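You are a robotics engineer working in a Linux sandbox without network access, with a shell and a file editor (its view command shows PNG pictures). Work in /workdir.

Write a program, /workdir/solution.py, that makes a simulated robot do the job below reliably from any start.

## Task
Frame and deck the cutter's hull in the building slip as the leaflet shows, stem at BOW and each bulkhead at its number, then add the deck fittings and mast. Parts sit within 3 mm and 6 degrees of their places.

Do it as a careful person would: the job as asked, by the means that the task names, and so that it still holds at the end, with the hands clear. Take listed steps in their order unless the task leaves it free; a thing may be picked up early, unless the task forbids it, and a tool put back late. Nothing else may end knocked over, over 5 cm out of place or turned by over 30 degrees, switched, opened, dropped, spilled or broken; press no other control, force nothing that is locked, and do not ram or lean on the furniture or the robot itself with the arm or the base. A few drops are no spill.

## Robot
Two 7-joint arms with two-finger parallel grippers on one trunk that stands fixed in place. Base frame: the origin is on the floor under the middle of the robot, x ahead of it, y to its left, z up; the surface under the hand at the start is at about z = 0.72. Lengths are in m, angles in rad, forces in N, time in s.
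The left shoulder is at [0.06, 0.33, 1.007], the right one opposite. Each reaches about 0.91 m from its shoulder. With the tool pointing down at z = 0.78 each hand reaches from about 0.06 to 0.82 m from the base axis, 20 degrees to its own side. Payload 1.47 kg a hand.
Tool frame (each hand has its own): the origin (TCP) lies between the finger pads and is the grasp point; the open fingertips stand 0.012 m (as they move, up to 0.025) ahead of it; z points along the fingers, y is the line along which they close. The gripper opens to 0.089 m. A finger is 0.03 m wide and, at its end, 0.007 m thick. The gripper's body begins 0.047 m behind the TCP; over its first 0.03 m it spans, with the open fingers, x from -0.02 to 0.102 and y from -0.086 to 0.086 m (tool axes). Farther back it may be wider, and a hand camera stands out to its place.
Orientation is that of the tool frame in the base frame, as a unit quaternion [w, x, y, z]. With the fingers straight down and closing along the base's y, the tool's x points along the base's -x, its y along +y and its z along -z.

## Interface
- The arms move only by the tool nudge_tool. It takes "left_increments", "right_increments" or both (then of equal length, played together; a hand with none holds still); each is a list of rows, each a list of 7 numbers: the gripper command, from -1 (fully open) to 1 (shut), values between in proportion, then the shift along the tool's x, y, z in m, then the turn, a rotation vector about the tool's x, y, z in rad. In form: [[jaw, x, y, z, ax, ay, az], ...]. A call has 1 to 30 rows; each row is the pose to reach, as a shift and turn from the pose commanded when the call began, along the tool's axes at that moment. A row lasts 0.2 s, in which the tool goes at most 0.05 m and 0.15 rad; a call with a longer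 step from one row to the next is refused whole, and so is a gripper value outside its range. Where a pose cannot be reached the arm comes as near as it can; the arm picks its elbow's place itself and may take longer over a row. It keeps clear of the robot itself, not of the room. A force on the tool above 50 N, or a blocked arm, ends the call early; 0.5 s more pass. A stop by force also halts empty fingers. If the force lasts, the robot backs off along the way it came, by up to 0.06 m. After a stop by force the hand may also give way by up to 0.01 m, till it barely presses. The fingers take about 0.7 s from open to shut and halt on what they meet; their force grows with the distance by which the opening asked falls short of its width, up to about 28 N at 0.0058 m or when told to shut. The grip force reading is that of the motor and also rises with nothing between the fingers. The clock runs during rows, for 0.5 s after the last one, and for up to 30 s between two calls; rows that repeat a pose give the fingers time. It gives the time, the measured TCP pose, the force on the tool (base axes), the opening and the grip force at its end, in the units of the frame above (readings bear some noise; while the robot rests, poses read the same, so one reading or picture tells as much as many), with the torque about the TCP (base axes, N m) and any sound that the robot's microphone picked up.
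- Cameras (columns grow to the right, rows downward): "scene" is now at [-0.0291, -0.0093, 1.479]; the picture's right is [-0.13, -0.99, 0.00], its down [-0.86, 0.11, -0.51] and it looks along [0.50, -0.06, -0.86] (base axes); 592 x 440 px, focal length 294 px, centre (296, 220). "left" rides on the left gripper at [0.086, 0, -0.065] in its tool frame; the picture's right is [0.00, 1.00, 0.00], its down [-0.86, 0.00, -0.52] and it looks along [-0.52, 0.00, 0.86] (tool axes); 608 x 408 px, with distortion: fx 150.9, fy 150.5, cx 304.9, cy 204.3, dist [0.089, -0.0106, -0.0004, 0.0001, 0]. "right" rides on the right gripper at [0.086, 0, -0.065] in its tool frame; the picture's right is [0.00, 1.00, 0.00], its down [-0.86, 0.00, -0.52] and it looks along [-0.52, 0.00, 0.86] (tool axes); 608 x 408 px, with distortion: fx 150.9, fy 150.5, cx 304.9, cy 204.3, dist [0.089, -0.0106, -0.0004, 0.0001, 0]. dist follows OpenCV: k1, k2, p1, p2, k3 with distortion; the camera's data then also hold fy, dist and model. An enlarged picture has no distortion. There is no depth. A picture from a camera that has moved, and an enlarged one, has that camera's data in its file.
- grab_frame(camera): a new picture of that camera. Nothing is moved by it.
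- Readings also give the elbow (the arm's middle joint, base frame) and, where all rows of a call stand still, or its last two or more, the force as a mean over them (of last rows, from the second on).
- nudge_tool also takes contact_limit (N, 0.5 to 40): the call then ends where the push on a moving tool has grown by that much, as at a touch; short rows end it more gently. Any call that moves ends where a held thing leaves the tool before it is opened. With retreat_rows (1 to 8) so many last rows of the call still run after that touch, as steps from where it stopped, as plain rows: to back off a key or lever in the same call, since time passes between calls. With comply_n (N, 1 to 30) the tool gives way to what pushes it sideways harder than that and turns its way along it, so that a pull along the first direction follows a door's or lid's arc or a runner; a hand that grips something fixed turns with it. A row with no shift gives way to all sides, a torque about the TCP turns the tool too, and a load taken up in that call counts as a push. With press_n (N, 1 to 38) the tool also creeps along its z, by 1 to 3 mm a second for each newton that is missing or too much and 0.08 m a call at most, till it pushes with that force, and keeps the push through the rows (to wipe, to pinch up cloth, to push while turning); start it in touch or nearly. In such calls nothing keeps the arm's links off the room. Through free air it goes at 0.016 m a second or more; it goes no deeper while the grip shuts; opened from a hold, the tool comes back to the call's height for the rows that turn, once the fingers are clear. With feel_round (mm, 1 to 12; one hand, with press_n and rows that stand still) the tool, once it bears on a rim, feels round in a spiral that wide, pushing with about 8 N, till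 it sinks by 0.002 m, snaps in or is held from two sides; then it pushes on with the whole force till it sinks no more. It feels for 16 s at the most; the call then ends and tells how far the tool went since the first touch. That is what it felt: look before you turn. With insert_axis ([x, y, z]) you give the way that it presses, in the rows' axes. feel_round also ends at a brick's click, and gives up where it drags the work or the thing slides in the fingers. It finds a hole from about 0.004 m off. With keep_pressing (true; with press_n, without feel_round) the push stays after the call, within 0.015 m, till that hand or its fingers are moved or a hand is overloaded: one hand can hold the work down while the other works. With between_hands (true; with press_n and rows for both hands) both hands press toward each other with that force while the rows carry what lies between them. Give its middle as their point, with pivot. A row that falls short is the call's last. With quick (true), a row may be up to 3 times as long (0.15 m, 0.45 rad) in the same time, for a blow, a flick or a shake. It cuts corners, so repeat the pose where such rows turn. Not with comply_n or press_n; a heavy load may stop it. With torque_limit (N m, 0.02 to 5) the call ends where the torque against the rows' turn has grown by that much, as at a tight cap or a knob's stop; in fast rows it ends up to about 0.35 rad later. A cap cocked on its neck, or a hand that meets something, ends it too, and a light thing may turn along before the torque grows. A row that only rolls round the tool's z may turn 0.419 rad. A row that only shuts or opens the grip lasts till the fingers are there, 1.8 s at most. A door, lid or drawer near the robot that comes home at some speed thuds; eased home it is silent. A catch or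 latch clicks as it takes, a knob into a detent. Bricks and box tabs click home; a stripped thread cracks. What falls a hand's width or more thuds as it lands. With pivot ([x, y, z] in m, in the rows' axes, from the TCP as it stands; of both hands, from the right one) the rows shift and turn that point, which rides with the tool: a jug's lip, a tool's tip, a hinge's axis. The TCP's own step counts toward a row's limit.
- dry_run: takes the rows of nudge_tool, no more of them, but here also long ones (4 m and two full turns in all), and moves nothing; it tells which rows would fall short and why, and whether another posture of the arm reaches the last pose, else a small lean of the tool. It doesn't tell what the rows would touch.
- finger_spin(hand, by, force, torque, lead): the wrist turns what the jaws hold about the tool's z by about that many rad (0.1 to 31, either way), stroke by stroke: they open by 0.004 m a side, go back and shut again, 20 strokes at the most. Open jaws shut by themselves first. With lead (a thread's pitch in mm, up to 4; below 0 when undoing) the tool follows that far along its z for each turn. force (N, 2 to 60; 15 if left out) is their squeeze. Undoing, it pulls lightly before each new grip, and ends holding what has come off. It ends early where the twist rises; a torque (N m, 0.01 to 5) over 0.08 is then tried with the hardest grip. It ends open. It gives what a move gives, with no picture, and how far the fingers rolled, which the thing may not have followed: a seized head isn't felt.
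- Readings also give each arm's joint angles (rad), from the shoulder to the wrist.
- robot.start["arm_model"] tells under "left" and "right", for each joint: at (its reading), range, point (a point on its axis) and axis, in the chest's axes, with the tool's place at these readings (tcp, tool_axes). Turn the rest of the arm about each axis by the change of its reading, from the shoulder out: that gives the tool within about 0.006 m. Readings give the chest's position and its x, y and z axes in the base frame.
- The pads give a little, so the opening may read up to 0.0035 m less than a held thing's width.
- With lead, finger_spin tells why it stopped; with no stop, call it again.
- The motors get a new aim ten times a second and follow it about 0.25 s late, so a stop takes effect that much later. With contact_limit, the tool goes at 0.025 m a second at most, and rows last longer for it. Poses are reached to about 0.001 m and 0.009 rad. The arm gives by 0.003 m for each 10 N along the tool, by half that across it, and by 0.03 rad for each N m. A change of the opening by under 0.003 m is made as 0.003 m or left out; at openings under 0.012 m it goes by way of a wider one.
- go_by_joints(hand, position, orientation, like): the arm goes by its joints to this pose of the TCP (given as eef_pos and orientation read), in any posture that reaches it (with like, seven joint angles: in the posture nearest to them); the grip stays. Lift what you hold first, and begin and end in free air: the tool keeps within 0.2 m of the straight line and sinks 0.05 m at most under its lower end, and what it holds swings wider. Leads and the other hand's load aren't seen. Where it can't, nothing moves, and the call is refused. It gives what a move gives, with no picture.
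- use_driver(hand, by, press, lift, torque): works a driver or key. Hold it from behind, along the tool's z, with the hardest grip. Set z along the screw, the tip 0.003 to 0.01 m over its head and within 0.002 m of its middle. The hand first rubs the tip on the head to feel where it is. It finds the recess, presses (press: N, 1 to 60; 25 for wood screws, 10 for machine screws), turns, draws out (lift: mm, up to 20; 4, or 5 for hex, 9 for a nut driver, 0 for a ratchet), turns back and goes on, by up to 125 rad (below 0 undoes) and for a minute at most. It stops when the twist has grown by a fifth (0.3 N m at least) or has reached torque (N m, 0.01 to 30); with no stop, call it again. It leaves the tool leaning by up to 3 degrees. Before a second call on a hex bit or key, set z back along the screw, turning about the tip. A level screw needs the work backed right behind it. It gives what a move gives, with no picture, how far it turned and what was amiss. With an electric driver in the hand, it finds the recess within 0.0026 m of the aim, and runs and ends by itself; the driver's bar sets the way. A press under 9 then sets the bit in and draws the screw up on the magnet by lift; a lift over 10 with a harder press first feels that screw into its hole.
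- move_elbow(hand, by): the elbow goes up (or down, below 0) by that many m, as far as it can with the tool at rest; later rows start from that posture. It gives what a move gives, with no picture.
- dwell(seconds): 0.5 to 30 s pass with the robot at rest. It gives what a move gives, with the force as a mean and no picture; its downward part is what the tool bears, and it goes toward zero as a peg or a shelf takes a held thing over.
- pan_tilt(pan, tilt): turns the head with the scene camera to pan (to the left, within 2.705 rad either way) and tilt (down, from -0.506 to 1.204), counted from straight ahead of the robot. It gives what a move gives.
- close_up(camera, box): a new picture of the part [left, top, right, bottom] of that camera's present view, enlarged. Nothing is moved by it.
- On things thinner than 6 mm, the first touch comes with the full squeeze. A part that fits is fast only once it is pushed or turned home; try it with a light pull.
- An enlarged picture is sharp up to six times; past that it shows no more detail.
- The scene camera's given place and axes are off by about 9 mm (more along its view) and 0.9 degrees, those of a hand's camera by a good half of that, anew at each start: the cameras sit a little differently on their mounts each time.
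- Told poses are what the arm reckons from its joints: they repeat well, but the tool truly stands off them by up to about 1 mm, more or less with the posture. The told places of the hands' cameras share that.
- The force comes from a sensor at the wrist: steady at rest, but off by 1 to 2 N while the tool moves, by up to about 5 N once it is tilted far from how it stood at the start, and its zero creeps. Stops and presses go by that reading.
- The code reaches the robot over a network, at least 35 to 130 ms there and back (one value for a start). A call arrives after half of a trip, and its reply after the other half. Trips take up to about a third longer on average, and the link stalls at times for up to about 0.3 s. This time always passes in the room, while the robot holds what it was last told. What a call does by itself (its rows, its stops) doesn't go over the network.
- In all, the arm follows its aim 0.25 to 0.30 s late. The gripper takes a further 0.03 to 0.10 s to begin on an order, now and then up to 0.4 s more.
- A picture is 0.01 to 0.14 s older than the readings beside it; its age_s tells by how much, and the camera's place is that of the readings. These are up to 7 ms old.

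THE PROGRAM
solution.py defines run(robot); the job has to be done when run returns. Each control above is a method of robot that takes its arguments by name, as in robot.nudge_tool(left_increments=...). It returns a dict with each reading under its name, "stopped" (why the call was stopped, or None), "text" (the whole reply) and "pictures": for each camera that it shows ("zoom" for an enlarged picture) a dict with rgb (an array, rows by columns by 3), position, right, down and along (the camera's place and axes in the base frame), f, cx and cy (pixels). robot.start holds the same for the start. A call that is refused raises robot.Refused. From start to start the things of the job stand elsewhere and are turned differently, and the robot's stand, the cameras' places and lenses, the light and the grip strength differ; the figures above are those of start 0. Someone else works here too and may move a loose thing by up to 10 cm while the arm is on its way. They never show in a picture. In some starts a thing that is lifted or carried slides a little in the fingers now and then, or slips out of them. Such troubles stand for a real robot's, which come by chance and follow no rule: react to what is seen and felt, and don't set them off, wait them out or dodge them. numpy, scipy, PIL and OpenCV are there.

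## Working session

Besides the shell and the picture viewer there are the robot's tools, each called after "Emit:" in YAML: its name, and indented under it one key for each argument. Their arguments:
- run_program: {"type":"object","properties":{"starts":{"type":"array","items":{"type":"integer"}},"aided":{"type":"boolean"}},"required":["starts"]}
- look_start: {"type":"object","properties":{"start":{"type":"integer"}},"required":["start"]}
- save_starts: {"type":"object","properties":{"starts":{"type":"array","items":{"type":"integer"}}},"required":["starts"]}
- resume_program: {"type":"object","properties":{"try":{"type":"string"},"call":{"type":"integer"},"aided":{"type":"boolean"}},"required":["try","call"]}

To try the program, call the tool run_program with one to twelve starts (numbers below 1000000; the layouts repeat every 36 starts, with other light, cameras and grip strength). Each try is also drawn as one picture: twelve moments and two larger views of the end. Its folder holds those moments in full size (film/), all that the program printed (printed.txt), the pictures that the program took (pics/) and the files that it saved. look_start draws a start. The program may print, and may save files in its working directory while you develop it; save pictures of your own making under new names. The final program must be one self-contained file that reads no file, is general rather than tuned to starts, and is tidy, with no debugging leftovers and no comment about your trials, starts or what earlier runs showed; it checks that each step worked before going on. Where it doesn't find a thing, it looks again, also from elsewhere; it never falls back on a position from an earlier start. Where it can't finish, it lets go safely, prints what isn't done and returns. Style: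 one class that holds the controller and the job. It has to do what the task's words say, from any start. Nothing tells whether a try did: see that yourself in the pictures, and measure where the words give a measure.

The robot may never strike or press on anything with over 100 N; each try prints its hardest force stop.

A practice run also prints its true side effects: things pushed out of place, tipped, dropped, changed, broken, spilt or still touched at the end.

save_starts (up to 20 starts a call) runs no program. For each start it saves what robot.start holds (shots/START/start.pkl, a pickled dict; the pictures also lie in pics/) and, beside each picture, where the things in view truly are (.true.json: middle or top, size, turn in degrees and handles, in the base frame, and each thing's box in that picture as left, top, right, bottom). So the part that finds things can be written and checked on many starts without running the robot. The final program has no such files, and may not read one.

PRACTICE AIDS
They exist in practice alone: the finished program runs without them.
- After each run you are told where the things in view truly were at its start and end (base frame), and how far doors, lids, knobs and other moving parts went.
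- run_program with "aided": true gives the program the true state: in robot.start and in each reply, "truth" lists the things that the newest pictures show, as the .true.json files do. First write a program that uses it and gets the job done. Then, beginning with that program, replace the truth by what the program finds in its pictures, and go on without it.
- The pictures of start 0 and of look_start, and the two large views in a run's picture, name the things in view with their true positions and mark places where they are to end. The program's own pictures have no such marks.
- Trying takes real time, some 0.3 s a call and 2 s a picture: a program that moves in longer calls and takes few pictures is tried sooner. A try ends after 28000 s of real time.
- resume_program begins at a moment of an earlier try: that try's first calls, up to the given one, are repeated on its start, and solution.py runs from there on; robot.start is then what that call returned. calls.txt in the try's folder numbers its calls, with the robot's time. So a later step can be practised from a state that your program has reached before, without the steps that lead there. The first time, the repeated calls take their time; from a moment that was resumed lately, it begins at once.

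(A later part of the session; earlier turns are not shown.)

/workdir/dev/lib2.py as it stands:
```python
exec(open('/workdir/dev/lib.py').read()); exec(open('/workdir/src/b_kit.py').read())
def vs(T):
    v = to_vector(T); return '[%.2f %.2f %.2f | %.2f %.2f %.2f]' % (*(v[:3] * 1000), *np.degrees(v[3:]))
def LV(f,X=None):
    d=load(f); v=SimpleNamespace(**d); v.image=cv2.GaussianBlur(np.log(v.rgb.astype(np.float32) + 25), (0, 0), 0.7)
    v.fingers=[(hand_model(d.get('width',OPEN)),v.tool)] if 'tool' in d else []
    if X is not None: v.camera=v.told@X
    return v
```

```bash
cd /workdir; cat src/e_job.py; cat dev/log.py dev/e10.py dev/mock.py
```

```text
    def look_down(self, hand, spots, size=0.2):
        """Pictures of the table below a hand's camera at some spots, with their colour maps."""
        views, frame = [], [(a * size, b * size, 0.3) for a in (-0.6, 0.95) for b in (-1, 1)]
        self.open_up(hand)
        for x, y in spots:
            T = pointing_down((x, y, MAT + 0.3), 0)
            with suppress(Setback):
                self.travel(hand, within_reach(hand, T))
            views.append(self.picture(hand, apply(T, frame)))
        self.mat[hand] = mat_tint(views)
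        for view in views:
            view.maps = colour_maps(view, self.mat[hand])
        return views

    def look_round(self, hand, spot, azimuths, points):
        """Pictures of some points from above a spot, with the camera toward each of the azimuths."""
        views = []
        self.open_up(hand)
        for azimuth in azimuths:
            with suppress(Setback):
                self.travel(hand, roomy(within_reach(hand, pointing_down(spot, azimuth)), self.cloud()))
            views.append(self.picture(hand, points))
        return views

    def look_twice(self, hand, T, points):
        """Two pictures from over a tool pose, the first with the wrist turned aside."""
        views = self.look_round(hand, T[:3, 3], [azimuth_of(T) - np.copysign(1.1, wrist_turn(hand, T))], points)
        self.travel(hand, roomy(T, self.cloud()))
        return views + [self.picture(hand, points)]

    def nearest_hand(self, spot):
        return min(SHOULDERS, key=lambda hand: np.linalg.norm(spot - SHOULDERS[hand]) - 0.08 * (hand == self.busy))

    def refit(self, part, views, doubt, guess=None, **more):
        return fit(views, part.shape, part.pose if guess is None else guess, doubt, self.bodies(part), **more)

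    # ------------------------------------------------------------ getting ready

    def prepare(self):
        for hand in SHOULDERS:
            self.move(hand, raised(self.aim[hand], CEILING - self.aim[hand][2, 3]))
            self.reset_posture(hand, parking(hand))
            self.parked.add(hand)
        self.find_slip()
        for hand in ("right", "left"):
            self.calibrate(hand)
        self.survey()

    def find_slip(self):
        """Find the slip, and which end of it is the bow: that one stands out farther past the rails."""
        slip, ends = self.slip, (np.eye(4), shift(0.016) @ turn(z=np.pi))
        for spot in ((0.53, -0.14), (0.42, -0.05), (0.6, -0.25), (0.42, -0.3), (0.6, 0.0)):
            T = scan(self.look_down("right", [spot], 0.33), slip.shape, np.eye(4), MAT + slip.rest, 150000)[0][1]
            view = self.picture("right", apply(T, slip.shape.corners), 0.04)
            for doubt in ((8, 5, 8, 1.2, 0.9, 0.9), (4, 2, 4, 1, 0.5, 0.5)):
                found = best([self.refit(slip, [view], doubt, T @ end) for end in ends])
                T = found.pose
            if found.share > 0.7:
                slip.pose = pose(T[:3, 3]) @ turn(z=yaw_of(T))
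                return
        raise Setback("the slip was not found")

    def calibrate(self, hand):
        """Find how a hand's camera sits on its mount, from pictures of the slip from all round."""
        slip, views = self.slip, []
        for height, azimuth, lean in ((0.19, -1.7, 0.45), (0.11, -1.7, 0), (0.19, -0.8, -0.15), (0.19, 0, 0.45),
                                      (0.19, 0.8, -0.15), (0.11, 1.7, 0), (0.19, 1.7, 0.45)):
            spot = apply(slip.pose, (0, 0, height))
            self.travel(hand, within_reach(hand, pointing_down(spot, heading(hand, spot) + azimuth) @ turn(y=lean)))
            views.append(self.picture(hand, apply(slip.pose, slip.shape.corners), 0.02))
        self.move(hand, raised(self.aim[hand], 0.09))
        for doubt in ((8, 8, 8, 1.2, 1.2, 1.2), (3, 3, 3, 0.5, 0.5, 0.5), (1, 1, 1, 0.4, 0.3, 0.3)):
            fits = [self.refit(slip, [view], doubt) for view in views]
            self.correction[hand], slip.pose = solve_mount(views, fits)
            for view in views:
                view.camera = view.tool @ MOUNT @ self.correction[hand]

    def overview(self):
        """Pictures of the whole work area."""
        views = []
        for hand, inner, outer in (("left", 0.1, 0.33), ("right", -0.12, -0.36)):
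            spots = [(-0.02, inner), (-0.02, outer), (-0.2, outer), (-0.2, inner)]
            views += self.look_down(hand, self.slip.pose[:2, 3] + spots)
        return views

    def survey(self):
        """Find the parts, the plainest first, each among what the ones before have left."""
        views = self.overview()
        order = ["keel", "deck", "stringer", "mast", "frame", "fitting"]
        parts = sorted(self.parts, key=lambda part: (order.index(part.kind), -len(part.shape.skin)))
        for part in 2 * parts:
            if not part.sure and part.kind != "fitting":
                self.recognise(part, views)
        for part in parts:
            for guess in [] if part.sure else self.sightings(part, views, attitudes(part)):
                if not part.sure:
                    self.examine(part, guess)
            with suppress(Setback):
                if not part.sure:
                    self.find(part)
                points = apply(part.pose, part.shape.skin[::5])
                self.racks[part.name] = points[(points[:, 2] < MAT + 0.025) & part.racked]

    def mask(self, views, *without):
        """Take the parts whose places are known out of the colour maps of some views."""
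        for view in views:
            for shape, T in self.bodies(*without):
                if not any(T is done for done in view.masked):
                    blank(view, shape, T)
                    view.masked.append(T)

    def mat_area(self):
        """The least and greatest x and y of the slip and of the stands that have been found."""
        points = np.vstack([apply(self.slip.pose, self.slip.shape.corners), *self.racks.values()])
        return points[:, :2].min(0), points[:, :2].max(0)

    def sightings(self, part, views, ways):
        """The likeliest few places at which some views show a part that rests in one of some ways."""
        self.mask(views, part)
        found = []
        for attitude, height in ways:
            for likely, T in scan(views, part.shape, attitude, MAT + height):
                outside = np.linalg.norm(T[:2, 3] - np.clip(T[:2, 3], *self.mat_area())) * (not part.racked)
                found.append((likely - 0.1 * tilt_of(T) - 3 * max(0, outside - 0.06), T))
        return distinct([T for _, T in sorted(found, key=lambda hit: -hit[0])], 0.025)[:6 if part.kind == "mast" else 4]

    def settle_on(self, part, T):
        """Note where a part is. Of the poses that look alike, the one nearest to its last or to the kit's counts."""
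        like = part.haunts[-1] if part.haunts else self.slip.pose @ turn(z=0.7)
        part.pose, part.sure = nearest_twin(part, T, like), True

    def recognise(self, part, views):
        """Find a part on its stand in wide views; for a frame, any of those that are still missing."""
        guesses = self.sightings(part, views, attitudes(part)[:1])
        if part.kind != "frame":
            found = best([self.refit(part, views, (5, 3, 2, 1, 1, 1), T @ way)
                          for T in guesses for way in look_alikes(part)], merit)
            if merit(found) > 0.72:
                self.settle_on(part, found.pose)
            return
        for T in guesses:
            near = [view for view in views if in_picture(view, project(view, T[:3, 3])[0], -40)]
            fits = [(frame, self.refit(frame, near, (2, 7, 0.7, 0.7, 0.7, 1.5), T)) for frame in self.kin(part)]
            for frame, found in sorted(fits, key=lambda pair: -pair[1].share):
                if found.share > 0.62 and beam_match(near, frame.shape, found.pose) > 0.28:
                    self.settle_on(frame, found.pose)
                    break

    def kin(self, part):
        """The parts not yet found that could be taken for one."""
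        return [other for other in self.parts if other.pose is None and other.kind == part.kind == "frame"
                or other is part and not part.sure]

    def look_over(self, points, height):
        """Three pictures of some points and what is near them, from at least a height over them."""
        spot = np.r_[(points.min(0) + points.max(0))[:2] / 2, points[:, 2].max() + height]
        hand = self.nearest_hand(spot)
        views = self.look_round(hand, spot, heading(hand, spot) + np.array([-1.2, 0, 1.2]), points)
        for view in views:
            view.maps = colour_maps(view, self.mat[hand])
        return views

    def make_out(self, part, views, guesses, middle, reach):
        """Fits of a part that may lie anyhow within a reach of a middle in some views, the best first."""
        others = self.bodies(part)
        guesses = [*guesses, *hunt(views, part.shape, others, guesses, middle[:2], reach)]
        fits = [self.refit(part, views, loosely(part.shape, 4), T @ way) for T in guesses for way in look_alikes(part)]
        for found in fits:
            found.colouring = colouring(views, part.shape, found.pose, others)
        return sorted(fits, key=lambda found: -merit(found) - 0.4 * found.colouring)

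    def examine(self, part, guess):
        """Look closely at where a part may be, and note it, or its kin, if it is there."""
        corners = apply(guess, part.shape.corners)
        views = self.look_over(np.r_[corners - (0.02, 0.02, 0), corners + (0.02, 0.02, 0)],
                               max(0.085, 0.5 * np.ptp(corners, axis=0).max()))
        first = self.make_out(part, views, [guess], corners.mean(0), 0.025)[0]
        owner, found = max(((other, self.refit(other, views, loosely(other.shape, 2), first.pose))
                            for other in self.kin(part)), key=lambda pair: merit(pair[1]))
        if merit(found) > 0.62 and first.colouring > 0.35:
            self.settle_on(owner, found.pose)

    def find(self, part):
        """Make sure of where a part is, looking ever more widely."""
        if part.pose is not None:
            part.haunts.append(part.pose)
        part.pose = None
        for reach in (0.12, 0.25, None) if part.haunts else (None, None):
            if reach:
                corners = apply(part.haunts[-1], part.shape.corners) * (1, 1, 0) + MAT * UP
                views = self.look_over(np.r_[corners - (reach, reach, 0), corners + (reach, reach, 0)], 0.15 + reach / 2)
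                middle = corners.mean(0)
            else:
                views, (low, high) = self.overview(), self.mat_area()
                middle, reach = (low + high) / 2, (high - low) / 2 + 0.08
            fits = self.make_out(part, views, part.haunts[-2:], middle, reach)
            guesses = distinct([found.pose for found in fits if merit(found) > 0.3], 0.03)[:3]
            for guess in guesses + self.sightings(part, views, attitudes(part))[:2]:
                self.examine(part, guess)
                if part.sure:
                    return
        raise Setback(f"the {part.name} was not found")


# ---- development wrapper: logs and pictures
import pickle, time, traceback, sys
np.set_printoptions(suppress=True, linewidth=200, precision=4, legacy='1.25')
def vs(T):
    v = to_vector(T); return '[%.2f %.2f %.2f | %.2f %.2f %.2f]' % (*(v[:3] * 1000), *np.degrees(v[3:]))
LOG = open('log.txt', 'w')
class Spy:
    """counts calls"""
    def __init__(s, robot): s._r = robot; s.n = 0; s.start = robot.start; s.Refused = robot.Refused; s.truth = None
    def __getattr__(s, name):
        f = getattr(s._r, name)
        def g(**k):
            s.n += 1; r = s.last = f(**k)
            if r.get('truth'): s.truth = r['truth']
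            return r
        return g
class Logged(Shipwright):
    npic = 0
    def say(s, *a): print('%4d %6.1f' % (s.robot.n, s.state['time']), *a, file=LOG, flush=True)
    def follow(s, hand, path, **o):
        try:
            ok = Shipwright.follow(s, hand, path, **o)
        finally:
            st = s.state
            if st['stopped']: s.say('   STOP', hand, st['stopped'][:75], 'F', s.force(hand), 'w', s.width(hand))
            if 'sound' in st['text'] or 'thud' in st['text']: s.say('   TEXT', [l for l in st['text'].split('\n') if 'sound' in l or 'thud' in l])
        if not ok and not s.state['stopped']: s.say('   SHORT', hand, vs(inv(path[-1]) @ s.tool(hand)), vs(path[-1]), s.state[hand + '_joint angles'], [l for l in s.state['text'].split('\n') if 'row' in l or 'reach' in l])
        return ok
    def picture(s, hand, points, margin=0.006):
        v = Shipwright.picture(s, hand, points, margin); s.npic += 1; v.n = s.npic; v.hand = hand; v.width = s.width(hand); v.items = []
        d = {k: x for k, x in vars(v).items() if k not in ('image', 'fingers', 'maps', 'items', 'masked')}
        d['rgb'] = cv2.imencode('.jpg', v.rgb, [1, 97, cv2.IMWRITE_JPEG_SAMPLING_FACTOR, cv2.IMWRITE_JPEG_SAMPLING_FACTOR_444])[1]
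        d['poses'] = {p.name: p.pose for p in [s.slip, *s.parts]}; d['mat'] = s.mat.get(hand); d['hands'] = [(s.width(h), s.tool(h)) for h in SHOULDERS]
        pickle.dump(d, open('v%03d.pkl' % v.n, 'wb'))
        return v
    quiet = False
    def refit(s, part, views, doubt, guess=None, **more):
        g = part.pose if guess is None else guess
        f = Shipwright.refit(s, part, views, doubt, guess, **more)
        if not s.quiet:
            s.say('   fit', part.name, 'v%s' % [v.n for v in views], 'd', vs(inv(g) @ f.pose), 'sh %.2f/%.2f n %d' % (f.share, f.worst, f.count), 'sd', ' '.join('%.2f' % x for x in np.sqrt(np.diag(f.covariance)) / ([MM] * 3 + [DEG] * 3)))
            pickle.dump((part.name, [v.n for v in views], g, f.pose, doubt, more), FITS); FITS.flush()
        return f
    def sight_base(s, part, views, guess, doubt=None, pivot=None):
        f = Shipwright.sight_base(s, part, views, guess, doubt, pivot)
        s.say('   base', part.base.name, 'v%s' % [v.n for v in views], 'd', vs(inv(guess) @ f.pose), 'sh %.2f/%.2f n %d' % (f.share, f.worst, f.count), 'sd', ' '.join('%.2f' % x for x in np.sqrt(np.diag(f.covariance)) / ([MM] * 3 + [DEG] * 3)))
        pickle.dump((part.base.name, [v.n for v in views], guess, f.pose, doubt, {'base_of': part.name}), FITS); FITS.flush(); return f
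    def hush(s, f, *a):
        q, s.quiet = s.quiet, True
        try: return f(s, *a)
        finally: s.quiet = q
    def calibrate(s, hand): s.hush(Shipwright.calibrate, hand); s.say('calibrated', hand, vs(s.correction[hand]), vs(s.slip.pose))
    def recognise(s, part, views): s.hush(Shipwright.recognise, part, views)
    def settle_on(s, part, T): Shipwright.settle_on(s, part, T); s.say('found', part.name, vs(part.pose))
    def make_out(s, part, views, *a):
        t = time.process_time(); F = s.hush(Shipwright.make_out, part, views, *a); f = F[0]
        s.say('make_out', part.name, 'v%s' % [v.n for v in views], vs(f.pose), 'tilt %.0f sh %.2f/%.2f n %d col %.2f' % (np.degrees(tilt_of(f.pose)), f.share, f.worst, f.count, f.colouring), 'cpu %.0f' % (time.process_time() - t))
        pickle.dump((part.name, [v.n for v in views], None, f.pose, None, {}), FITS); FITS.flush(); return F
    def can_reach(s, hand, *goals):
        r = Shipwright.can_reach(s, hand, *goals)
        if not r: s.say('   cannot reach', hand, vs(goals[-1]), 'ease %.3f' % ease(hand, goals[-1]), s.robot.last['text'][:260].replace('\n', ' '))
        return r
    def plan(s, part):
        t = time.process_time(); r = Shipwright.plan(s, part); grips, berth = r
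        if not grips: s.say('NOPLAN', part.name, vs(inv(s.slip.pose) @ part.pose)); return r
        s.say('PLAN', part.name, *[h + ' ' + vs(o.pose) for h, o in grips], 'leans %.0f %.0f' % tuple(180 - np.degrees(tilt_of(T @ g[1].pose)) for T, g in ((part.pose, grips[0]), (part.base.pose @ berth, grips[-1]))), 'cpu %.1f' % (time.process_time() - t)); return r
    def drag(s, part):
        T = part.pose; t = time.process_time(); Shipwright.drag(s, part); s.say('DRAG', part.name, (part.pose - T)[:3, 3] * 1000, 'lean %.0f' % (180 - np.degrees(tilt_of(s.aim[s.busy]))), 'cpu %.0f' % (time.process_time() - t))
    def meet(s, hand, hold):
        Shipwright.meet(s, hand, hold); T = s.load.part.pose; s.say('MEET', vs(T), 'leans %.0f %.0f' % tuple(180 - np.degrees(tilt_of(T @ P)) for P in (inv(s.load.held), hold.pose)))
    def seize(s, part, hand, hold, *a):
        r = Shipwright.seize(s, part, hand, hold, *a); s.say('   seized', part.name, hand, 'w %.1f' % (r.width * 1000), 'F', s.force(hand)); return r
    def creep(s, hand, goal, limit, step=0.002):
        r = Shipwright.creep(s, hand, goal, limit, step); s.say('   creep left %.2f' % (r * 1000), 'F', s.force(hand), 'w %.1f' % (s.width(hand) * 1000)); return r
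    def check(s, part, hand, berth):
        Shipwright.check(s, part, hand, berth); s.say('CHECK', part.name, part.done, vs(inv(part.base.pose @ berth) @ part.pose))
    def true_up(s): s.say('===== true up'); s.dump(); Shipwright.true_up(s)
    def install(s, part):
        s.say('=====', part.name, *[np.round(s.state[h + '_joint angles'], 1) for h in SHOULDERS]); s.load or s.dump(); Shipwright.install(s, part)
    def dump(s):
        keys = ('pose', 'sure', 'done', 'haunts')
        pickle.dump(dict(parts={p.name: {k: getattr(p, k) for k in keys} for p in [s.slip, *s.parts]}, **{k: getattr(s, k) for k in ('aim', 'opening', 'correction', 'mat', 'busy', 'racks', 'parked')}), open('state%04d.pkl' % s.robot.n, 'wb'))
    def restore(s, file):
        d = pickle.load(open(file, 'rb'))
        for p in [s.slip, *s.parts]: vars(p).update(d['parts'][p.name])
        del d['parts']; vars(s).update(d)
NOTES = []
FITS = open('fits.pkl', 'wb')
_print = print
def run(robot):
    global print
    w = Logged(Spy(robot))
    def print(*a, **k):
        if 'file' in k: return _print(*a, **k)
        w.say('!!', *a); NOTES.append(' '.join(map(str, a)))
    try: main(w)
    except Setback as e: print('GAVE UP', e)
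    except Exception: print(traceback.format_exc()[-500:])
    _print(' '.join(NOTES)[-600:]); _print('done', sum(p.done for p in w.parts), 'calls', w.robot.n, 'time', w.state['time'], 'cpu', round(time.process_time()))
def main(w): w.build()
def restore_text(s, text):
    import base64, zlib
    d = pickle.loads(zlib.decompress(base64.b64decode(text)))
    for p in [s.slip, *s.parts]: vars(p).update(d['parts'][p.name])
    del d['parts']; vars(s).update(d)
Logged.restore_text = restore_text
# practice only: let go of parts on the way, to exercise the recovery
SHARE = 0.6
def main(w):
    import zlib
    rng = np.random.default_rng(zlib.crc32(w.lens['left']['rgb'].tobytes())); todo = {p.name for p in w.parts if rng.random() < SHARE}; plain = w.follow; out = []
    def follow(hand, path, **o):
        L = w.load
        if L and L.hand == hand and L.part.name in todo and sys._getframe(1).f_code.co_name == 'travel' and len(path) > 5:
            todo.remove(L.part.name); k = 1 + int(rng.random() ** 1.3 * (min(len(path), 28) - 3))
            rows = [[1.0 if i < k else 1 - 2 * (L.width + 0.006) / OPEN, *r] for i, r in enumerate(increments(w.aim[hand], path[:k + 2]))]
            w.state = w.robot.nudge_tool(**{hand + '_increments': rows}); w.aim[hand] = w.tool(hand)
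            w.say('DROP', L.part.name, '%d/%d' % (k, len(path)), vs(inv(w.slip.pose) @ w.tool(hand) @ L.held)); L.part.dropped = True
            return plain(hand, [w.aim[hand]] * 2)
        return plain(hand, path, **o)
    w.follow = follow
    w.prepare()
    for step in w.steps:
        for p in step:
            if p.base is w.slip or p.base.done:
                for _ in range(6):
                    if not p.done: w.install(p)
                if not p.done:
                    out.append(p.name); w.say('LOST', p.name)
                    with suppress(Setback): w.load and w.set_down()
                    if not p.sure: p.pose, p.haunts = None, []
    with suppress(Setback): w.true_up()
    w.stand_clear(); NOTES[:] = ['drops %d lost %s' % (sum(hasattr(p, 'dropped') for p in w.parts), out)]
# kinematic mock: no pictures; checks logic, clearances and route choices
import sys,glob,pickle,time
exec(''.join(open(f).read() for f in sorted(glob.glob('/workdir/src/[a-z]_*.py'))))
np.set_printoptions(suppress=True,linewidth=200,precision=4,legacy='1.25')
def vs(T):
    v = to_vector(T); return '[%.0f %.0f %.0f | %.0f %.0f %.0f]' % (*(v[:3] * 1000), *np.degrees(v[3:]))
class Fake:
    class Refused(Exception): pass
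    def __init__(s,aim):
        s.T=dict(aim); s.w={h:OPEN for h in aim}; s.t=0; s.n=0; s.start=s.read(); s.owner=None
    def read(s):
        d=dict(time=s.t,stopped=None,text='every row is in reach')
        for h,T in s.T.items():
            x,y,z,w=Rotation.from_matrix(T[:3,:3]).as_quat()
            d.update({h+'_eef_pos':T[:3,3].copy(),h+'_orientation':[w,x,y,z],h+'_gripper_width':s.w[h],h+'_contact_force':[0,0,0],h+'_joint angles':[0]*7})
        return d
    def grab_frame(s,camera): return dict(pictures={camera:None})
    def nudge_tool(s,**k):
        s.n+=1
        for h in SHOULDERS:
            rows=k.get(h+'_increments')
            if rows:
                assert 1<=len(rows)<=30
                T0=s.T[h]; last=T0
                for r in rows:
                    T=T0@from_vector(r[1:]); d,a=gap(last,T); assert d<=.0501 and a<=.1501,(d,a); last=T; s.T[h]=T
                    w=(1-r[0])/2*OPEN; s.w[h]=w if w>0 else s.owner.closing[h]
                    s.owner.audit(h)
                s.t+=.2*len(rows)+.5
        return s.read()
    def dry_run(s,**k): return s.read()
    def go_by_joints(s,hand,position,orientation,like):
        w,x,y,z=orientation; s.T[hand]=pose(position,Rotation.from_quat([x,y,z,w]).as_matrix()); return s.read()
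class Mock(Shipwright):
    verbose=True
    def __init__(s,file):
        d=pickle.load(open(file,'rb')); r=Fake(d['aim']); Shipwright.__init__(s,r); r.owner=s; s.closing={}
        for p in [s.slip,*s.parts]: vars(p).update(d['parts'][p.name])
        del d['parts']; vars(s).update(d); s.P={p.name:p for p in s.parts}; s.worst={}; s.cur=None; s._c=None
    def audit(s,h):
        r=s.robot; T=r.T[h]; w=r.w[h]
        fr=sys._getframe(); names=[]
        while fr: names.append(fr.f_code.co_name); fr=fr.f_back
        key='/'.join([n for n in names[::-1] if n in('park','take','hand_over','put','check','set_down','look_twice','seize','post_lookout','line_up','lower','release','travel','open_up','find','true_up','inspect')])
        c=s.cloud(s.cur) if s.cur else s.cloud()
        o=OTHER[h]; vals=dict(env=room(T,w,c),hands=room(T,w,apply(r.T[o],hand_points(r.w[o]))),ease=ease(h,T),floor=lowest_of_hand(T,w)-MAT+.003)
        if s.load and s.load.hand!=h and 'seize' not in key: vals['load']=room(T,w,apply(s.load.part.pose,s.load.part.shape.skin[::3]))
        if not s.load and s.cur and 'seize' not in key and 'release' not in key: vals['own']=room(T,w,apply(s.cur.pose,s.cur.shape.skin[::3]))
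        for k,v in vals.items():
            if v<(.0025 if k!='ease' else .005) and v<s.worst.get((key,h,k),1): s.worst[key,h,k]=v
    def picture(s,hand,points,margin=.006):
        T=s.tool(hand); return SimpleNamespace(tool=T,camera=T@MOUNT)
    def refit(s,part,views,doubt,guess=None,**more):
        return SimpleNamespace(pose=part.pose if guess is None else guess,share=.9,worst=.9,count=500,covariance=np.eye(6)*1e-8)
    def seize(s,part,hand,hold,away):
        s.closing[hand]=hold.width; return Shipwright.seize(s,part,hand,hold,away)
    def plan(s,part):
        t=time.process_time(); r=Shipwright.plan(s,part); grips,berth=r
        print('  PLAN',*[h+' '+vs(o.pose) for h,o in grips],'leans %.0f %.0f'%tuple(180-np.degrees(tilt_of(T@g[1].pose)) for T,g in((part.pose,grips[0]),(part.base.pose@berth,grips[-1]))),'cpu %.1f'%(time.process_time()-t)); return r
    def meet(s, hand, hold):
        Shipwright.meet(s, hand, hold); T = s.load.part.pose; print('  MEET', vs(T), 'leans %.0f %.0f' % tuple(180 - np.degrees(tilt_of(T @ P)) for P in (inv(s.load.held), hold.pose)))
    def install(s,part):
        print('==',part.name,'tilt %.0f'%np.degrees(tilt_of(part.pose)) if part.pose is not None else None); s.cur=part; s.worst={}; t=s.robot.t
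        Shipwright.install(s,part)
        for k,v in s.worst.items(): print('     tight',*k,'%.1f'%(v*1000))
        if not part.done: print('     NOT DONE')
if __name__=='__main__':
    m=Mock(sys.argv[1]); print({p.name:len(p.holds) for p in m.parts})
    for p in m.parts:
        if p.pose is not None and not p.done: m.install(p)
        elif p.pose is None: print('unknown',p.name)
    print(m.robot.n,m.robot.t)
```

```bash
cd /workdir; cat src/b_kit.py
```

```text
# ---------------------------------------------------------------- the kit (mm; x to the bow, z up)

SLOTS = {number: 198.0 - 38 * number for number in range(1, 10)}
SECTIONS = {1: (62, 1.7), 2: (84, 2.03), 3: (100, 2.42), 4: (110, 2.89), 5: (114, 3.27),
            6: (106, 2.59), 7: (96, 2.08), 8: (88, 1.63), 9: (76, 1.38)}  # beam and fullness
TRANSOM_SLOT = -170.0
SHEER = 70.0
DECK = 75.0
MAST_AT = 65.0
TABLE = 0.72
MAT = TABLE + 0.009
EASEL = np.array([(x, 185 + 105 * s, 290 * s - 25) for x in range(-200, 231, 6) for s in np.linspace(0, 1, 50)]) * MM


def slip_model():
    rail = [(2.75, 0), (17.9, 0), (17.9, 2), (7.05, 2), (7.05, 13.4), (4.25, 13.4), (2.75, 10.3)]
    solids = [box(-197, 213, -44.9, 44.9, -13.5, 0, "white"),
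              prism("y", [(180.5, 0), (190, 0), (190, 9), (183, 9), (180.5, 5.8)], -7, 7),
              prism("y", [(-180.5, 0), (-188, 0), (-188, 13.2), (-183, 13.2), (-180.5, 10)], -7, 7)]
    for side in (1, -1):
        solids.append(prism("x", [(side * y, z) for y, z in rail], -175, 175))
        solids += [prism("z", circle(x, side * 13, 2.85, 12), 2, 3.4) for x in (-163, -49, 65, 141)]
    return model(solids)


def notch(middle, half, top, floor, chamfer):
    """The corners of a slot with a chamfered mouth, from its positive side to its negative one."""
    lip = top - np.sign(top - floor) * chamfer
    return [(middle + half + chamfer, top), (middle + half, lip), (middle + half, floor),
            (middle - half, floor), (middle - half, lip), (middle - half - chamfer, top)]


def keel_model():
    outline = [(-180, SHEER), (-180, 0), (180, 0), (180, 11), (190, 22.2), (202, 48.2), (206, 82), (197, 82),
               (197, SHEER)]
    for x in [*SLOTS.values(), TRANSOM_SLOT]:
        outline += notch(x, 2.77, SHEER, 44, 1.2)
    step = rectangle(MAST_AT - 5.35, MAST_AT + 5.35, -5.35, 5.35)
    return model([prism("y", outline, -2.5, 2.5, "ply", "red"),
                  box(MAST_AT - 9, MAST_AT + 9, -9, 9, 36.2, SHEER, "red", holes=[step]),
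                  *[prism("z", circle(x, 0, 2), SHEER, 78, edges=()) for x in (-158, -44, -19, 180)]])


def frame_model(beam, fullness, colour="ply", notched=True):
    """A bulkhead or the transom. Its origin is the middle of its top edge."""
    depths = np.array([54, 52, 49, 45, 40, 34, 27, 19, 10, 0])
    side = 8 + (beam / 2 - 8) * (1 - (depths / 54) ** fullness) ** 0.85
    half = [(0, -26), (2.85, -26), (2.85, -52.8), (4.05, -54), *zip(side, -depths)]
    half += notch(20, 3.3, 0, -10.1, 1) if notched else []
    return model([prism("x", mirrored(half), -2.5, 2.5, colour, "red")])


def deck_model(stations, holes, openings):
    """A deck from its half breadths, round holes and openings. Its origin is on the middle of its top."""
    middle = (stations[0][0] + stations[-1][0]) / 2
    outline = [(x - middle, y) for y, x in mirrored([(y, x) for x, y in stations])]
    loops = [circle(x - middle, 0, radius, 16) for x, radius in holes]
    loops += [rectangle(x - middle - a, x - middle + a, -b, b) for x, a, b in openings]
    return model([prism("z", outline, -5, 0, "ply", "red", holes=loops)])


def aft_deck_model():
    return deck_model([(-173, 33), (-144, 38), (-106, 44), (-68, 48.3), (-30.3, 53)], [(-158, 2.25), (-44, 2.25)],
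                      [(-120, 14.15, 13.15), (-72, 17.15, 16.15)])


def fore_deck_model():
    return deck_model([(-29.7, 53), (8, 57), (46, 55), (84, 50), (122, 42), (160, 31), (180, 19.2), (194.2, 6)],
                      [(-19, 2.25), (180, 2.25), (MAST_AT, 5.4)], [(14, 22.15, 19.15), (132, 8.15, 20.15)])


def block(half_length, half_breadth, low, high, colour=None):
    return box(-half_length, half_length, -half_breadth, half_breadth, low, high, colour)


def plug(half_length, half_breadth):
    """The chamfered foot of a fitting."""
    outline = rectangle(-half_length, half_length, -half_breadth, half_breadth)
    return [prism("z", outline, -3.7, 0, "ply"),
            prism("z", outline, -4.7, -3.7, "ply", flare=1 - 1 / np.array([half_length, half_breadth]))]


def windlass_model():
    return model([*plug(8, 20), block(10.9, 22.9, 0, 2.9, "red"),
                  box(-4.9, 4.9, 17, 22.9, 2.9, 21.8, "red"), box(-4.9, 4.9, -22.9, -17, 2.9, 21.8, "red"),
                  prism("y", circle(0, 13, 6, 8), -17, 17, "red", edges=())])


def grating_model():
    holes = [np.c_[rectangle(x - 1.4, x + 1.4, y - 1.4, y + 1.4), np.full(4, 11.2)]
             for x in range(-18, 19, 6) for y in range(-15, 16, 6)]
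    return model([*plug(22, 19), block(24.8, 21.8, 0, 9.6), block(23, 20, 9.6, 11.2, "yellow")],
                 [(corners, UP, "yellow") for corners in holes])


def companion_model():
    return model([*plug(17, 16), block(19.8, 18.75, 0, 17.2, "red"), block(20.85, 19.85, 17.2, 19.2, "red")])


def skylight_model():
    panes = [np.array(rectangle(x - 4.1, x + 4.1, side * 3, side * 13.4)) for x in (-10, 0, 10) for side in (1, -1)]
    return model([*plug(14, 13), prism("x", mirrored([(0, 17.15), (16, 11.05), (16, 0)]), -17, 17, "white")],
                 [(np.c_[pane, 17.2 - 0.381 * np.abs(pane[:, 1])],
                   unit(np.array([0, 0.381 * np.sign(pane[0, 1]), 1])), "pane") for pane in panes])


def stringer_model():
    return model([block(165, 3, -10, 0, "red")])


def mast_model():
    return model([prism("z", circle(0, 0, 5.03), 0, 88, "yellow", edges=["side"]),
                  prism("z", circle(0, 0, 4.12), 88, 136.3, "yellow", edges=["side"], flare=1.22),
                  prism("z", circle(0, 0, 4.12), 136.3, 157.5)])


# ---------------------------------------------------------------- the robot's build

SHOULDERS = {"left": np.array([0.06, 0.33, 1.007]), "right": np.array([0.06, -0.33, 1.007])}
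OTHER = {"left": "right", "right": "left"}
OPEN = 0.0887
CEILING = 1.06
SIDE_STIFFNESS = 6000
MOUNT = pose((0.086, 0, -0.065), Rotation.from_matrix([[0, -0.8564, -0.5163], [1, 0, 0],
                                                       [0, -0.5163, 0.8564]]).as_matrix())


def fingertip(opening):
    """How far the fingertips stand ahead of the TCP: they swing on 55 mm links."""
    return np.sqrt(0.055 ** 2 - (0.0355 - (OPEN - opening) / 2) ** 2) - 0.030


@cache
def hand_boxes(opening):
    """A hand as boxes in its tool frame, each a low and a high corner: a finger from its tip on,
    the body, the wrist, the camera, and the other finger."""
    inner, tip = opening / 2 / MM, fingertip(opening) / MM
    finger = np.array([((-half, inner, tip - end), (half, inner + thickness, tip - start))
                       for half, thickness, start, end in ((15.5, 7, 0, 42), (9, 14, 10, 25), (9, 20, 25, 40),
                                                           (15, 30, 40, 57), (15, 53, 57, 100))])
    trunk = [((-27, -53, -80), (27, 53, -45)), ((-58, -55, -270), (45, 55, -80)), ((35, -16, -125), (109, 16, -62))]
    return np.r_[finger, trunk, np.sort(finger * (1, -1, 1), axis=1)] * MM


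@cache
def hand_points(opening, count=5):
    steps = np.array(list(product(np.linspace(0, 1, count), repeat=3)))
    return np.vstack([low + steps * (high - low) for low, high in hand_boxes(opening)])


def hand_model(opening):
    """What of a hand may hide something from a camera."""
    boxes = np.delete(hand_boxes(opening + 0.002), 7, 0) / MM + np.array([[-1], [1]]) * (1.5, 0.9, 1.5)
    return SimpleNamespace(solids=[box(*corners.T.ravel()) for corners in boxes])


def pointing_down(position, azimuth):
    """The tool pose with the fingers straight down and the hand's camera toward an azimuth."""
    return pose(position) @ turn(z=azimuth) @ turn(x=np.pi)


def azimuth_of(T):
    return np.arctan2(T[1, 0] + T[0, 1], T[0, 0] - T[1, 1])


def wrap(angle):
    return (angle + np.pi) % (2 * np.pi) - np.pi


def heading(hand, position):
    return np.arctan2(*(position - SHOULDERS[hand])[1::-1])


def wrist_angles(hand, T):
    """About how far the last three joints are from straight at a tool pose, with the elbow up."""
    forearm = unit(apply(T, (0, 0, -0.247)) - SHOULDERS[hand] - 0.3 * UP)
    x, y, z = forearm @ T[:3, :3]
    sideways = forearm[0] * T[1, 2] - forearm[1] * T[0, 2]
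    return np.arctan2(sideways, z * forearm[2] - T[2, 2]), np.arctan2(np.hypot(x, y), z), np.arctan2(y, x)


def wrist_turn(hand, T):
    return wrist_angles(hand, T)[2]


def stretch(hand, T):
    """The distance from shoulder to wrist at a tool pose."""
    shoulder = apply(inv(T), SHOULDERS[hand])
    return np.hypot(np.hypot(*shoulder[:2]) - 0.076, shoulder[2] + 0.247)


def crossing(hand, T):
    """How much too near to the trunk a tool pose is for an arm that reaches across to it."""
    ahead, aside = (T[:3, 3] - SHOULDERS[hand])[:2]
    return max(0.0, -0.5 * aside * np.sign(SHOULDERS[hand][1]) - ahead)


def ease(hand, T):
    """The room (m) that an arm has left to its limits at a tool pose; below 0 it cannot get there."""
    span = stretch(hand, T)
    roll, bend, twist = np.abs(wrist_angles(hand, T))
    return min(0.645 - span, span - 0.11, 0.15 * min(2.3 - roll, bend - 0.15, 2.2 - bend, 2.85 - twist))


def strain(hand, T, rise=0.0):
    """What it costs an arm to hold its tool at a pose and up to a height over it."""
    lean = np.pi - tilt_of(T)
    slack = min(ease(hand, T), ease(hand, raised(T, rise)))
    if slack < 0:
        return np.inf
    return lean + 2 * lean ** 2 + 50 * max(0, 0.04 - slack) + 20 * crossing(hand, T) + 0.1 * abs(wrist_turn(hand, T))


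def within_reach(hand, T):
    """A tool pose, shifted as far as an arm needs to get there."""
    T = shift(x=crossing(hand, T)) @ T
    outward = unit((T[:3, 3] - SHOULDERS[hand]) * (1, 1, 0))
    for _ in range(60):
        span = stretch(hand, T)
        if 0.17 < span < 0.625:
            break
        T = pose(0.01 * np.sign(0.4 - span) * outward) @ T
    return T


def parking(hand):
    return pointing_down((0.36, 1.4 * SHOULDERS[hand][1], 1.03), 0)


def raised(T, height):
    return shift(z=height) @ T


def backed_off(T, distance):
    """A tool pose moved upward in the plane of its pads."""
    return pose(distance * unit(UP - T[2, 1] * T[:3, 1])) @ T


def withdrawn(T, distance):
    return T @ shift(z=-distance)


def lowest_of_hand(T, opening):
    return np.min(hand_points(opening, 2) @ T[2, :3]) + T[2, 3]


def room(T, opening, points, most=0.02):
    """How far the nearest of some points is from a hand, up to a most."""
    points = apply(inv(T), points[points @ T[:3, 2] < T[:3, 3] @ T[:3, 2] + fingertip(opening) + most])
    points[:, 1] = np.abs(points[:, 1])
    x, y, z = points[np.maximum(np.abs(points[:, 0]), points[:, 1]) < 0.11 + most].T
    return min(np.max([low[0] - x, x - high[0], low[1] - y, y - high[1], low[2] - z, z - high[2]], 0).min(initial=most)
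               for low, high in hand_boxes(opening)[:8])


def roomy(T, cloud):
    """The nearest pose over a tool pose at which the fingers can open and shut freely."""
    while min(room(T, opening, cloud) for opening in (0, OPEN / 2, OPEN)) < 0.012:
        T = raised(T, 0.01)
    return T


def line(hand, start, goal, step=0.04, twist=0.13):
    """Tool poses along a straight line; the wrist turns the way round that its range allows."""
    tilts = [unit(np.cross(T[:3, 2], UP)) * (np.pi - tilt_of(T)) for T in (start, goal)]
    turns = [wrist_turn(hand, T) for T in (start, goal)]
    if gap(start, goal)[1] < 0.3:
        turns[1] = turns[0] + wrap(turns[1] - turns[0])
    path, done, stride = [start], 0.0, 1 / (gap(start, goal)[0] // step + 1)
    while done < 0.99999:
        for s in np.minimum(done + stride * 0.85 ** np.arange(60), 1):
            T = pose((start + s * (goal - start))[:3, 3]) @ turn(*tilts[0] + s * (tilts[1] - tilts[0])) @ turn(x=np.pi)
            T = T @ turn(z=wrist_turn(hand, T) - turns[0] - s * (turns[1] - turns[0]))
            if gap(path[-1], T)[1] <= twist:
                break
        path, done = path + [T], s
    return path[1:]


# ---------------------------------------------------------------- the parts and how to hold them

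def holds(centre, azimuth, width, gape, depths, leans=(0,), sides=(0,), cost=0.0, edgewise=False):
    """Ways to hold a part at a point (mm), with the hand's camera toward an azimuth (degrees) or opposite;
    edgewise, they are turned so that the fingers close along its z. The fingers come wider
    than the part by gape, and their tips go past the point by one of the depths."""
    base = pose(np.multiply(centre, MM)) @ turn(x=edgewise * np.pi / 2)
    return [SimpleNamespace(pose=base @ pointing_down((0, 0, 0), (azimuth + flip) * DEG) @ turn(y=lean * DEG)
                            @ shift(x=side * MM, z=depth * MM - fingertip(width * MM)),
                            width=width * MM, opening=(width + gape) * MM, cost=cost + 0.4 * rank + 0.1 * abs(side),
                            family=(*centre, azimuth))
            for flip in (0, 180) for lean in leans for rank, depth in enumerate(depths) for side in sides]


def go_together(one, other):
    """Whether two hands can have a part by two holds at once."""
    return all(room(withdrawn(a.pose, back), wide, apply(b.pose, hand_points(b.width, 7)), 0.003) > 0.0025
               and room(b.pose, b.width, apply(withdrawn(a.pose, back), hand_points(wide, 7)), 0.003) > 0.0025
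               for back, open_ in ((0, True), (0, False), (0.015, True))
               for a, b in ((one, other), (other, one)) for wide in [a.opening if open_ else a.width])


def new_part(name, shape, place, base, ways, rest, entry=0, caught=0, lift=30, twins=2, kind=None):
    """A part of the kit (mm). It goes to a place in the hull, on a base part. Rest is its height over the mat as it
    comes, and lift how far to raise it from there. It goes in from entry above its place, and cannot miss any
    more from caught above it. It looks alike in so many twins about its z."""
    return SimpleNamespace(name=name, kind=kind or name, shape=shape, place=pose(np.multiply(place, MM)), base=base,
                           holds=[way for way in ways if room(way.pose, way.opening, shape.skin[::7], 0.001) > 0.0005],
                           rest=rest * MM, entry=entry * MM, caught=caught * MM, lift=lift * MM,
                           twins=[turn(z=2 * np.pi * k / twins) for k in range(twins)],
                           pose=None, sure=False, done=False, racked=kind != "fitting", haunts=[], setbacks=[])


def keel_part(slip):
    ways = [way for x in (10, -35, 110) for way in holds((x, 0, 58), 0, 5, 20, (16,), (0, -15, 15), cost=abs(x) / 50)]
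    ways += [way for x in (27, -87, 103)
             for way in holds((x, 0, 35), 0, SHEER, 10, (6, 1.5), (0, 180), cost=abs(x) / 50, edgewise=True)]
    return new_part("keel", keel_model(), (0, 0, 0), slip, ways, rest=0, entry=20, caught=6, lift=40, twins=1)


def stem_holds():
    return holds((213, 0, 70), 0, 5, 20, (8,), (0, -15, 15, -30, 30))


def frame_parts(keel):
    ways = holds((0, 0, -27), 0, 54, 9, (6, 1.5, 0.3), (90, -90), (0, -6, 6), edgewise=True)
    for side in (1, -1):
        ways += holds((0, side * 26, -8), 90, 5, 11, (12, 6), (0, -15, 15, -30, 30, -45, 45, -90, 90))
        ways += holds((0, side * 31, -8), 90, 5, 11, (12,), (0, -15, 15, -30, 30), cost=1.0)
        ways += holds((0, side * 14, -36), 90, 5, 11, (10,), range(90, 271, 30), cost=1.0)
    frames = [(f"bulkhead {number}", frame_model(*SECTIONS[number]), x) for number, x in SLOTS.items()]
    frames.append(("transom", frame_model(66, 1.15, "red", notched=False), TRANSOM_SLOT))
    return [new_part(name, shape, (x, 0, SHEER), keel, ways, rest=54, entry=60, caught=20, lift=60, kind="frame")
            for name, shape, x in frames]


def stringer_parts(keel):
    ways = []
    for x in 19.5 + 38 * np.arange(-4, 4):
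        ways += holds((x, 0, -3), 0, 6, 7, (3, 1.5), cost=abs(x) / 100)
        ways += holds((x, 0, 0), 0, 6, 7, (3.5,), (-18, 18), (-3.5, 3.5), cost=abs(x) / 100)
        ways += holds((x, 0, -5), 0, 10, 9, (2, 0.8), (0, 180), cost=abs(x) / 100, edgewise=True)
    return [new_part(name, stringer_model(), (7.5, y, SHEER), keel, ways, rest=18, entry=15, caught=7, kind="stringer")
            for name, y in (("port stringer", 20), ("starboard stringer", -20))]


def deck_parts(keel):
    """Decks are held by the strip between an opening and the edge."""
    decks = []
    for name, shape, x, strip, y, width, gape in (("aft deck", aft_deck_model(), -101.65, 29.65, 32.9, 33.5, 7),
                                                  ("fore deck", fore_deck_model(), 82.25, -68.25, 38.1, 37.85, 8)):
        ways = [way for side in (1, -1) for way in holds((strip, side * y, -2), 0, width, gape, (2,))]
        ways += holds((0, 0, -2.5), 0, 5, 14, (-26,), (0, 180), cost=1.0, edgewise=True)
        decks.append(new_part(name, shape, (x, 0, DECK), keel, ways, rest=17, entry=14, caught=3, twins=1, kind="deck"))
    return decks


def fitting_parts(aft, fore):
    """Fittings are held by their sides or their ends, at one height from above and at another from below."""
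    fittings = []
    for name, shape, x, deck, heights, breadth, length in (
            ("windlass", windlass_model(), 132, fore, (12, 8), 45.8, 21.8),
            ("grating", grating_model(), 14, fore, (11, 0), 43.6, 49.6),
            ("skylight", skylight_model(), -120, aft, (11, 1), 32, 34),
            ("companion", companion_model(), -72, aft, (15, 6), 39.7, 41.7)):
        ways = []
        for height, leans in zip(heights, (range(-90, 91, 15), range(105, 256, 15))):
            ways += holds((0, 0, height), 0, breadth, 14, (8, 5, 2), leans, (0, -8, 8))
            if name == "windlass":
                leans = [lean for lean in leans if abs(lean) >= 60]
            ways += holds((0, 0, height), 90, length, 14, (8, 5, 2), leans, (0, -8, 8), cost=0.3)
        if name == "windlass":
            ways += holds((0, 0, 12), 90, 13, 14, (8, 5), (0, -15, 15), cost=2.0)
        fittings.append(new_part(name, shape, (x, 0, DECK), deck, ways, rest=4.7, entry=10, caught=2.5, kind="fitting"))
    return fittings


def mast_part(fore):
    ways = [way for azimuth in range(0, 180, 45)
            for way in holds((0, 0, 147), azimuth, 8.2, 16, (9,), (0, -15, 15, -30, 30))]
    for height, width in ((75, 10), (105, 9.7), (45, 10)):
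        ways += holds((0, 0, height), 0, width, 14, (6, 2.8), (90, -90, 60, -60), cost=1.0 + abs(height - 75) / 50)
    return new_part("mast", mast_model(), (MAST_AT, 0, 41.7), fore, ways, rest=1.5, entry=42, caught=20, lift=35, twins=8)


def leaflet(slip):
    """The parts, in the steps in which they are to be fitted."""
    keel = keel_part(slip)
    frames, decks = frame_parts(keel), deck_parts(keel)
    return [[keel], frames[:-1], frames[-1:], stringer_parts(keel), decks, fitting_parts(*decks), [mast_part(decks[1])]]


def attitudes(part):
    """The likeliest ways in which a part rests at first, each with the height of its origin over the mat."""
    ways = [(np.eye(4), part.rest)]
    if part.kind == "fitting":
        for attitude in (turn(x=20 * DEG), turn(y=100 * DEG), turn(x=90 * DEG)):
            ways.append((attitude, -apply(attitude, part.shape.corners)[:, 2].min() - 0.006))
    return ways


def rolled(part, angle):
    """A turn of a part about its length."""
    middle = part.shape.corners[:, 2].min() / 2
    return shift(z=middle) @ turn(x=angle) @ shift(z=-middle)


def look_alikes(part):
    """Turns of a part after which it looks nearly, but not quite, the same."""
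    return [np.eye(4)] + {"fitting": [turn(z=np.pi / 2)], "stringer": [rolled(part, np.pi / 2)],
                          "keel": [turn(z=np.pi)], "deck": [turn(z=np.pi)]}.get(part.kind, [])


def nearest_twin(part, T, like):
    """Of the poses in which a part looks the same, the one nearest to another. A leaning mast has its y level."""
    if part.kind == "mast" and tilt_of(T) > 0.2:
        return pose(T[:3, 3]) @ turn(z=np.arctan2(T[1, 2], T[0, 2])) @ turn(y=tilt_of(T))
    if part.kind in ("stringer", "deck") and T[2, 2] < 0:
        T = T @ rolled(part, np.pi)
    return min((T @ twin for twin in part.twins), key=lambda other: gap(other, like)[1])


def cheapest(costs, limit=30):
    """The indices of the costs under a limit, from the least on."""
    return [tuple(k) for k in np.argwhere(costs < limit)[np.argsort(costs[costs < limit], kind="stable")]]


def dithers():
    """Small steps to all sides, in widening rings."""
    ring = np.array([(0, -1, 0), (0, 1, 0), (1, 0, 0), (-1, 0, 0), (1, -1, 0), (-1, 1, 0), (1, 1, 0), (-1, -1, 0)])
    return iter(np.r_[0.0008 * ring, 0.0016 * ring[:4]])


def sag(load):
    """How far an end of a held part may hang lower than it was last seen."""
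    return 0.005 + 0.2 * np.abs(apply(load.held, load.part.shape.corners)[:, 0]).max()
```

```bash
cd /workdir; ls runs | tail -30; ls runs/*027* | head -20; cat dev/show.py; cat dev/t48.py
```

```text
023_start32
023_start35
023_start5
023_start9
024_start0
024_start12
024_start15
024_start23
024_start26
024_start29
024_start3
024_start32
024_start35
024_start5
024_start8
024_start9
025_start9
026_start9
027_start1
027_start10
027_start11
027_start13
027_start14
027_start16
027_start2
027_start35
027_start4
027_start5
027_start6
027_start7
runs/027_start1:
calls.txt
film
film.png
fits.pkl
log.txt
pics
printed.txt
solution.py
state0136.pkl
state0151.pkl
state0242.pkl
state0265.pkl
state0294.pkl
state0321.pkl
state0349.pkl
state0376.pkl
state0402.pkl
state0421.pkl
state0494.pkl
# show.py rundir cols n1 n2 ... : views with the fits made on them
exec(open('/workdir/dev/lib2.py').read())
def view_of(d,n):
    x=load(f'{d}/v{int(n):03d}.pkl'); x['rgb']=cv2.imdecode(x['rgb'],1); v=SimpleNamespace(**x)
    v.image=cv2.GaussianBlur(np.log(v.rgb.astype(np.float32) + 25), (0, 0), 0.7); v.fingers=[(hand_model(a),b) for a,b in x.get('hands',[(v.width,v.tool)])]; v.masked=[]; v.n=int(n); return v
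def fits_of(d):
    f=open(d+'/fits.pkl','rb'); L=[]
    while True:
        try: L.append(pickle.load(f))
        except EOFError: return L
SL=new_part("slip", slip_model(), (0, 0, 0), None, [], rest=16, entry=0, caught=0, twins=1); P={p.name:p for p in [SL,*sum(leaflet(SL),[])]}
if __name__=='__main__':
    d=glob.glob('/workdir/runs/'+sys.argv[1])[0]; F=fits_of(d); L=[]
    for n in sys.argv[3:]:
        raw=n.startswith('r'); n=int(n.lstrip('r')); v=view_of(d,n)
        last={f[0]:f[3] for f in F if n in f[1]} if not raw else {}
        im=draw(v,[(P[k].shape,T) for k,T in last.items()],[(P[k].shape,T) for k,T in v.poses.items() if T is not None and k not in last])
        cv2.putText(im,str(n),(4,16),0,.55,(0,255,255),1); L.append(im)
    sheet(L,'m',int(sys.argv[2]))
exec(open('/workdir/dev/mock.py').read().split("if __name__")[0])
print((pointing_down((0,0,0),0)@turn(y=.3))[2,0],'(>0 wanted)')
s=Mock('/workdir/runs/024_start9/state1177.pkl'); p=s.P['mast']; t=time.time()
W=s.ways_out(p); print('ways %.1fs'%(time.time()-t))
for w in W[:6]:
    t=time.time(); r=next(s.presses(p,w),None); print((w[:3,3]*1000).round(),'%.1f'%s.costs(p,w@p.pose,p.lift).min(), r and (r[0],vs(r[1]),round(180-np.degrees(tilt_of(r[1])))),'%.1fs'%(time.time()-t))
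```

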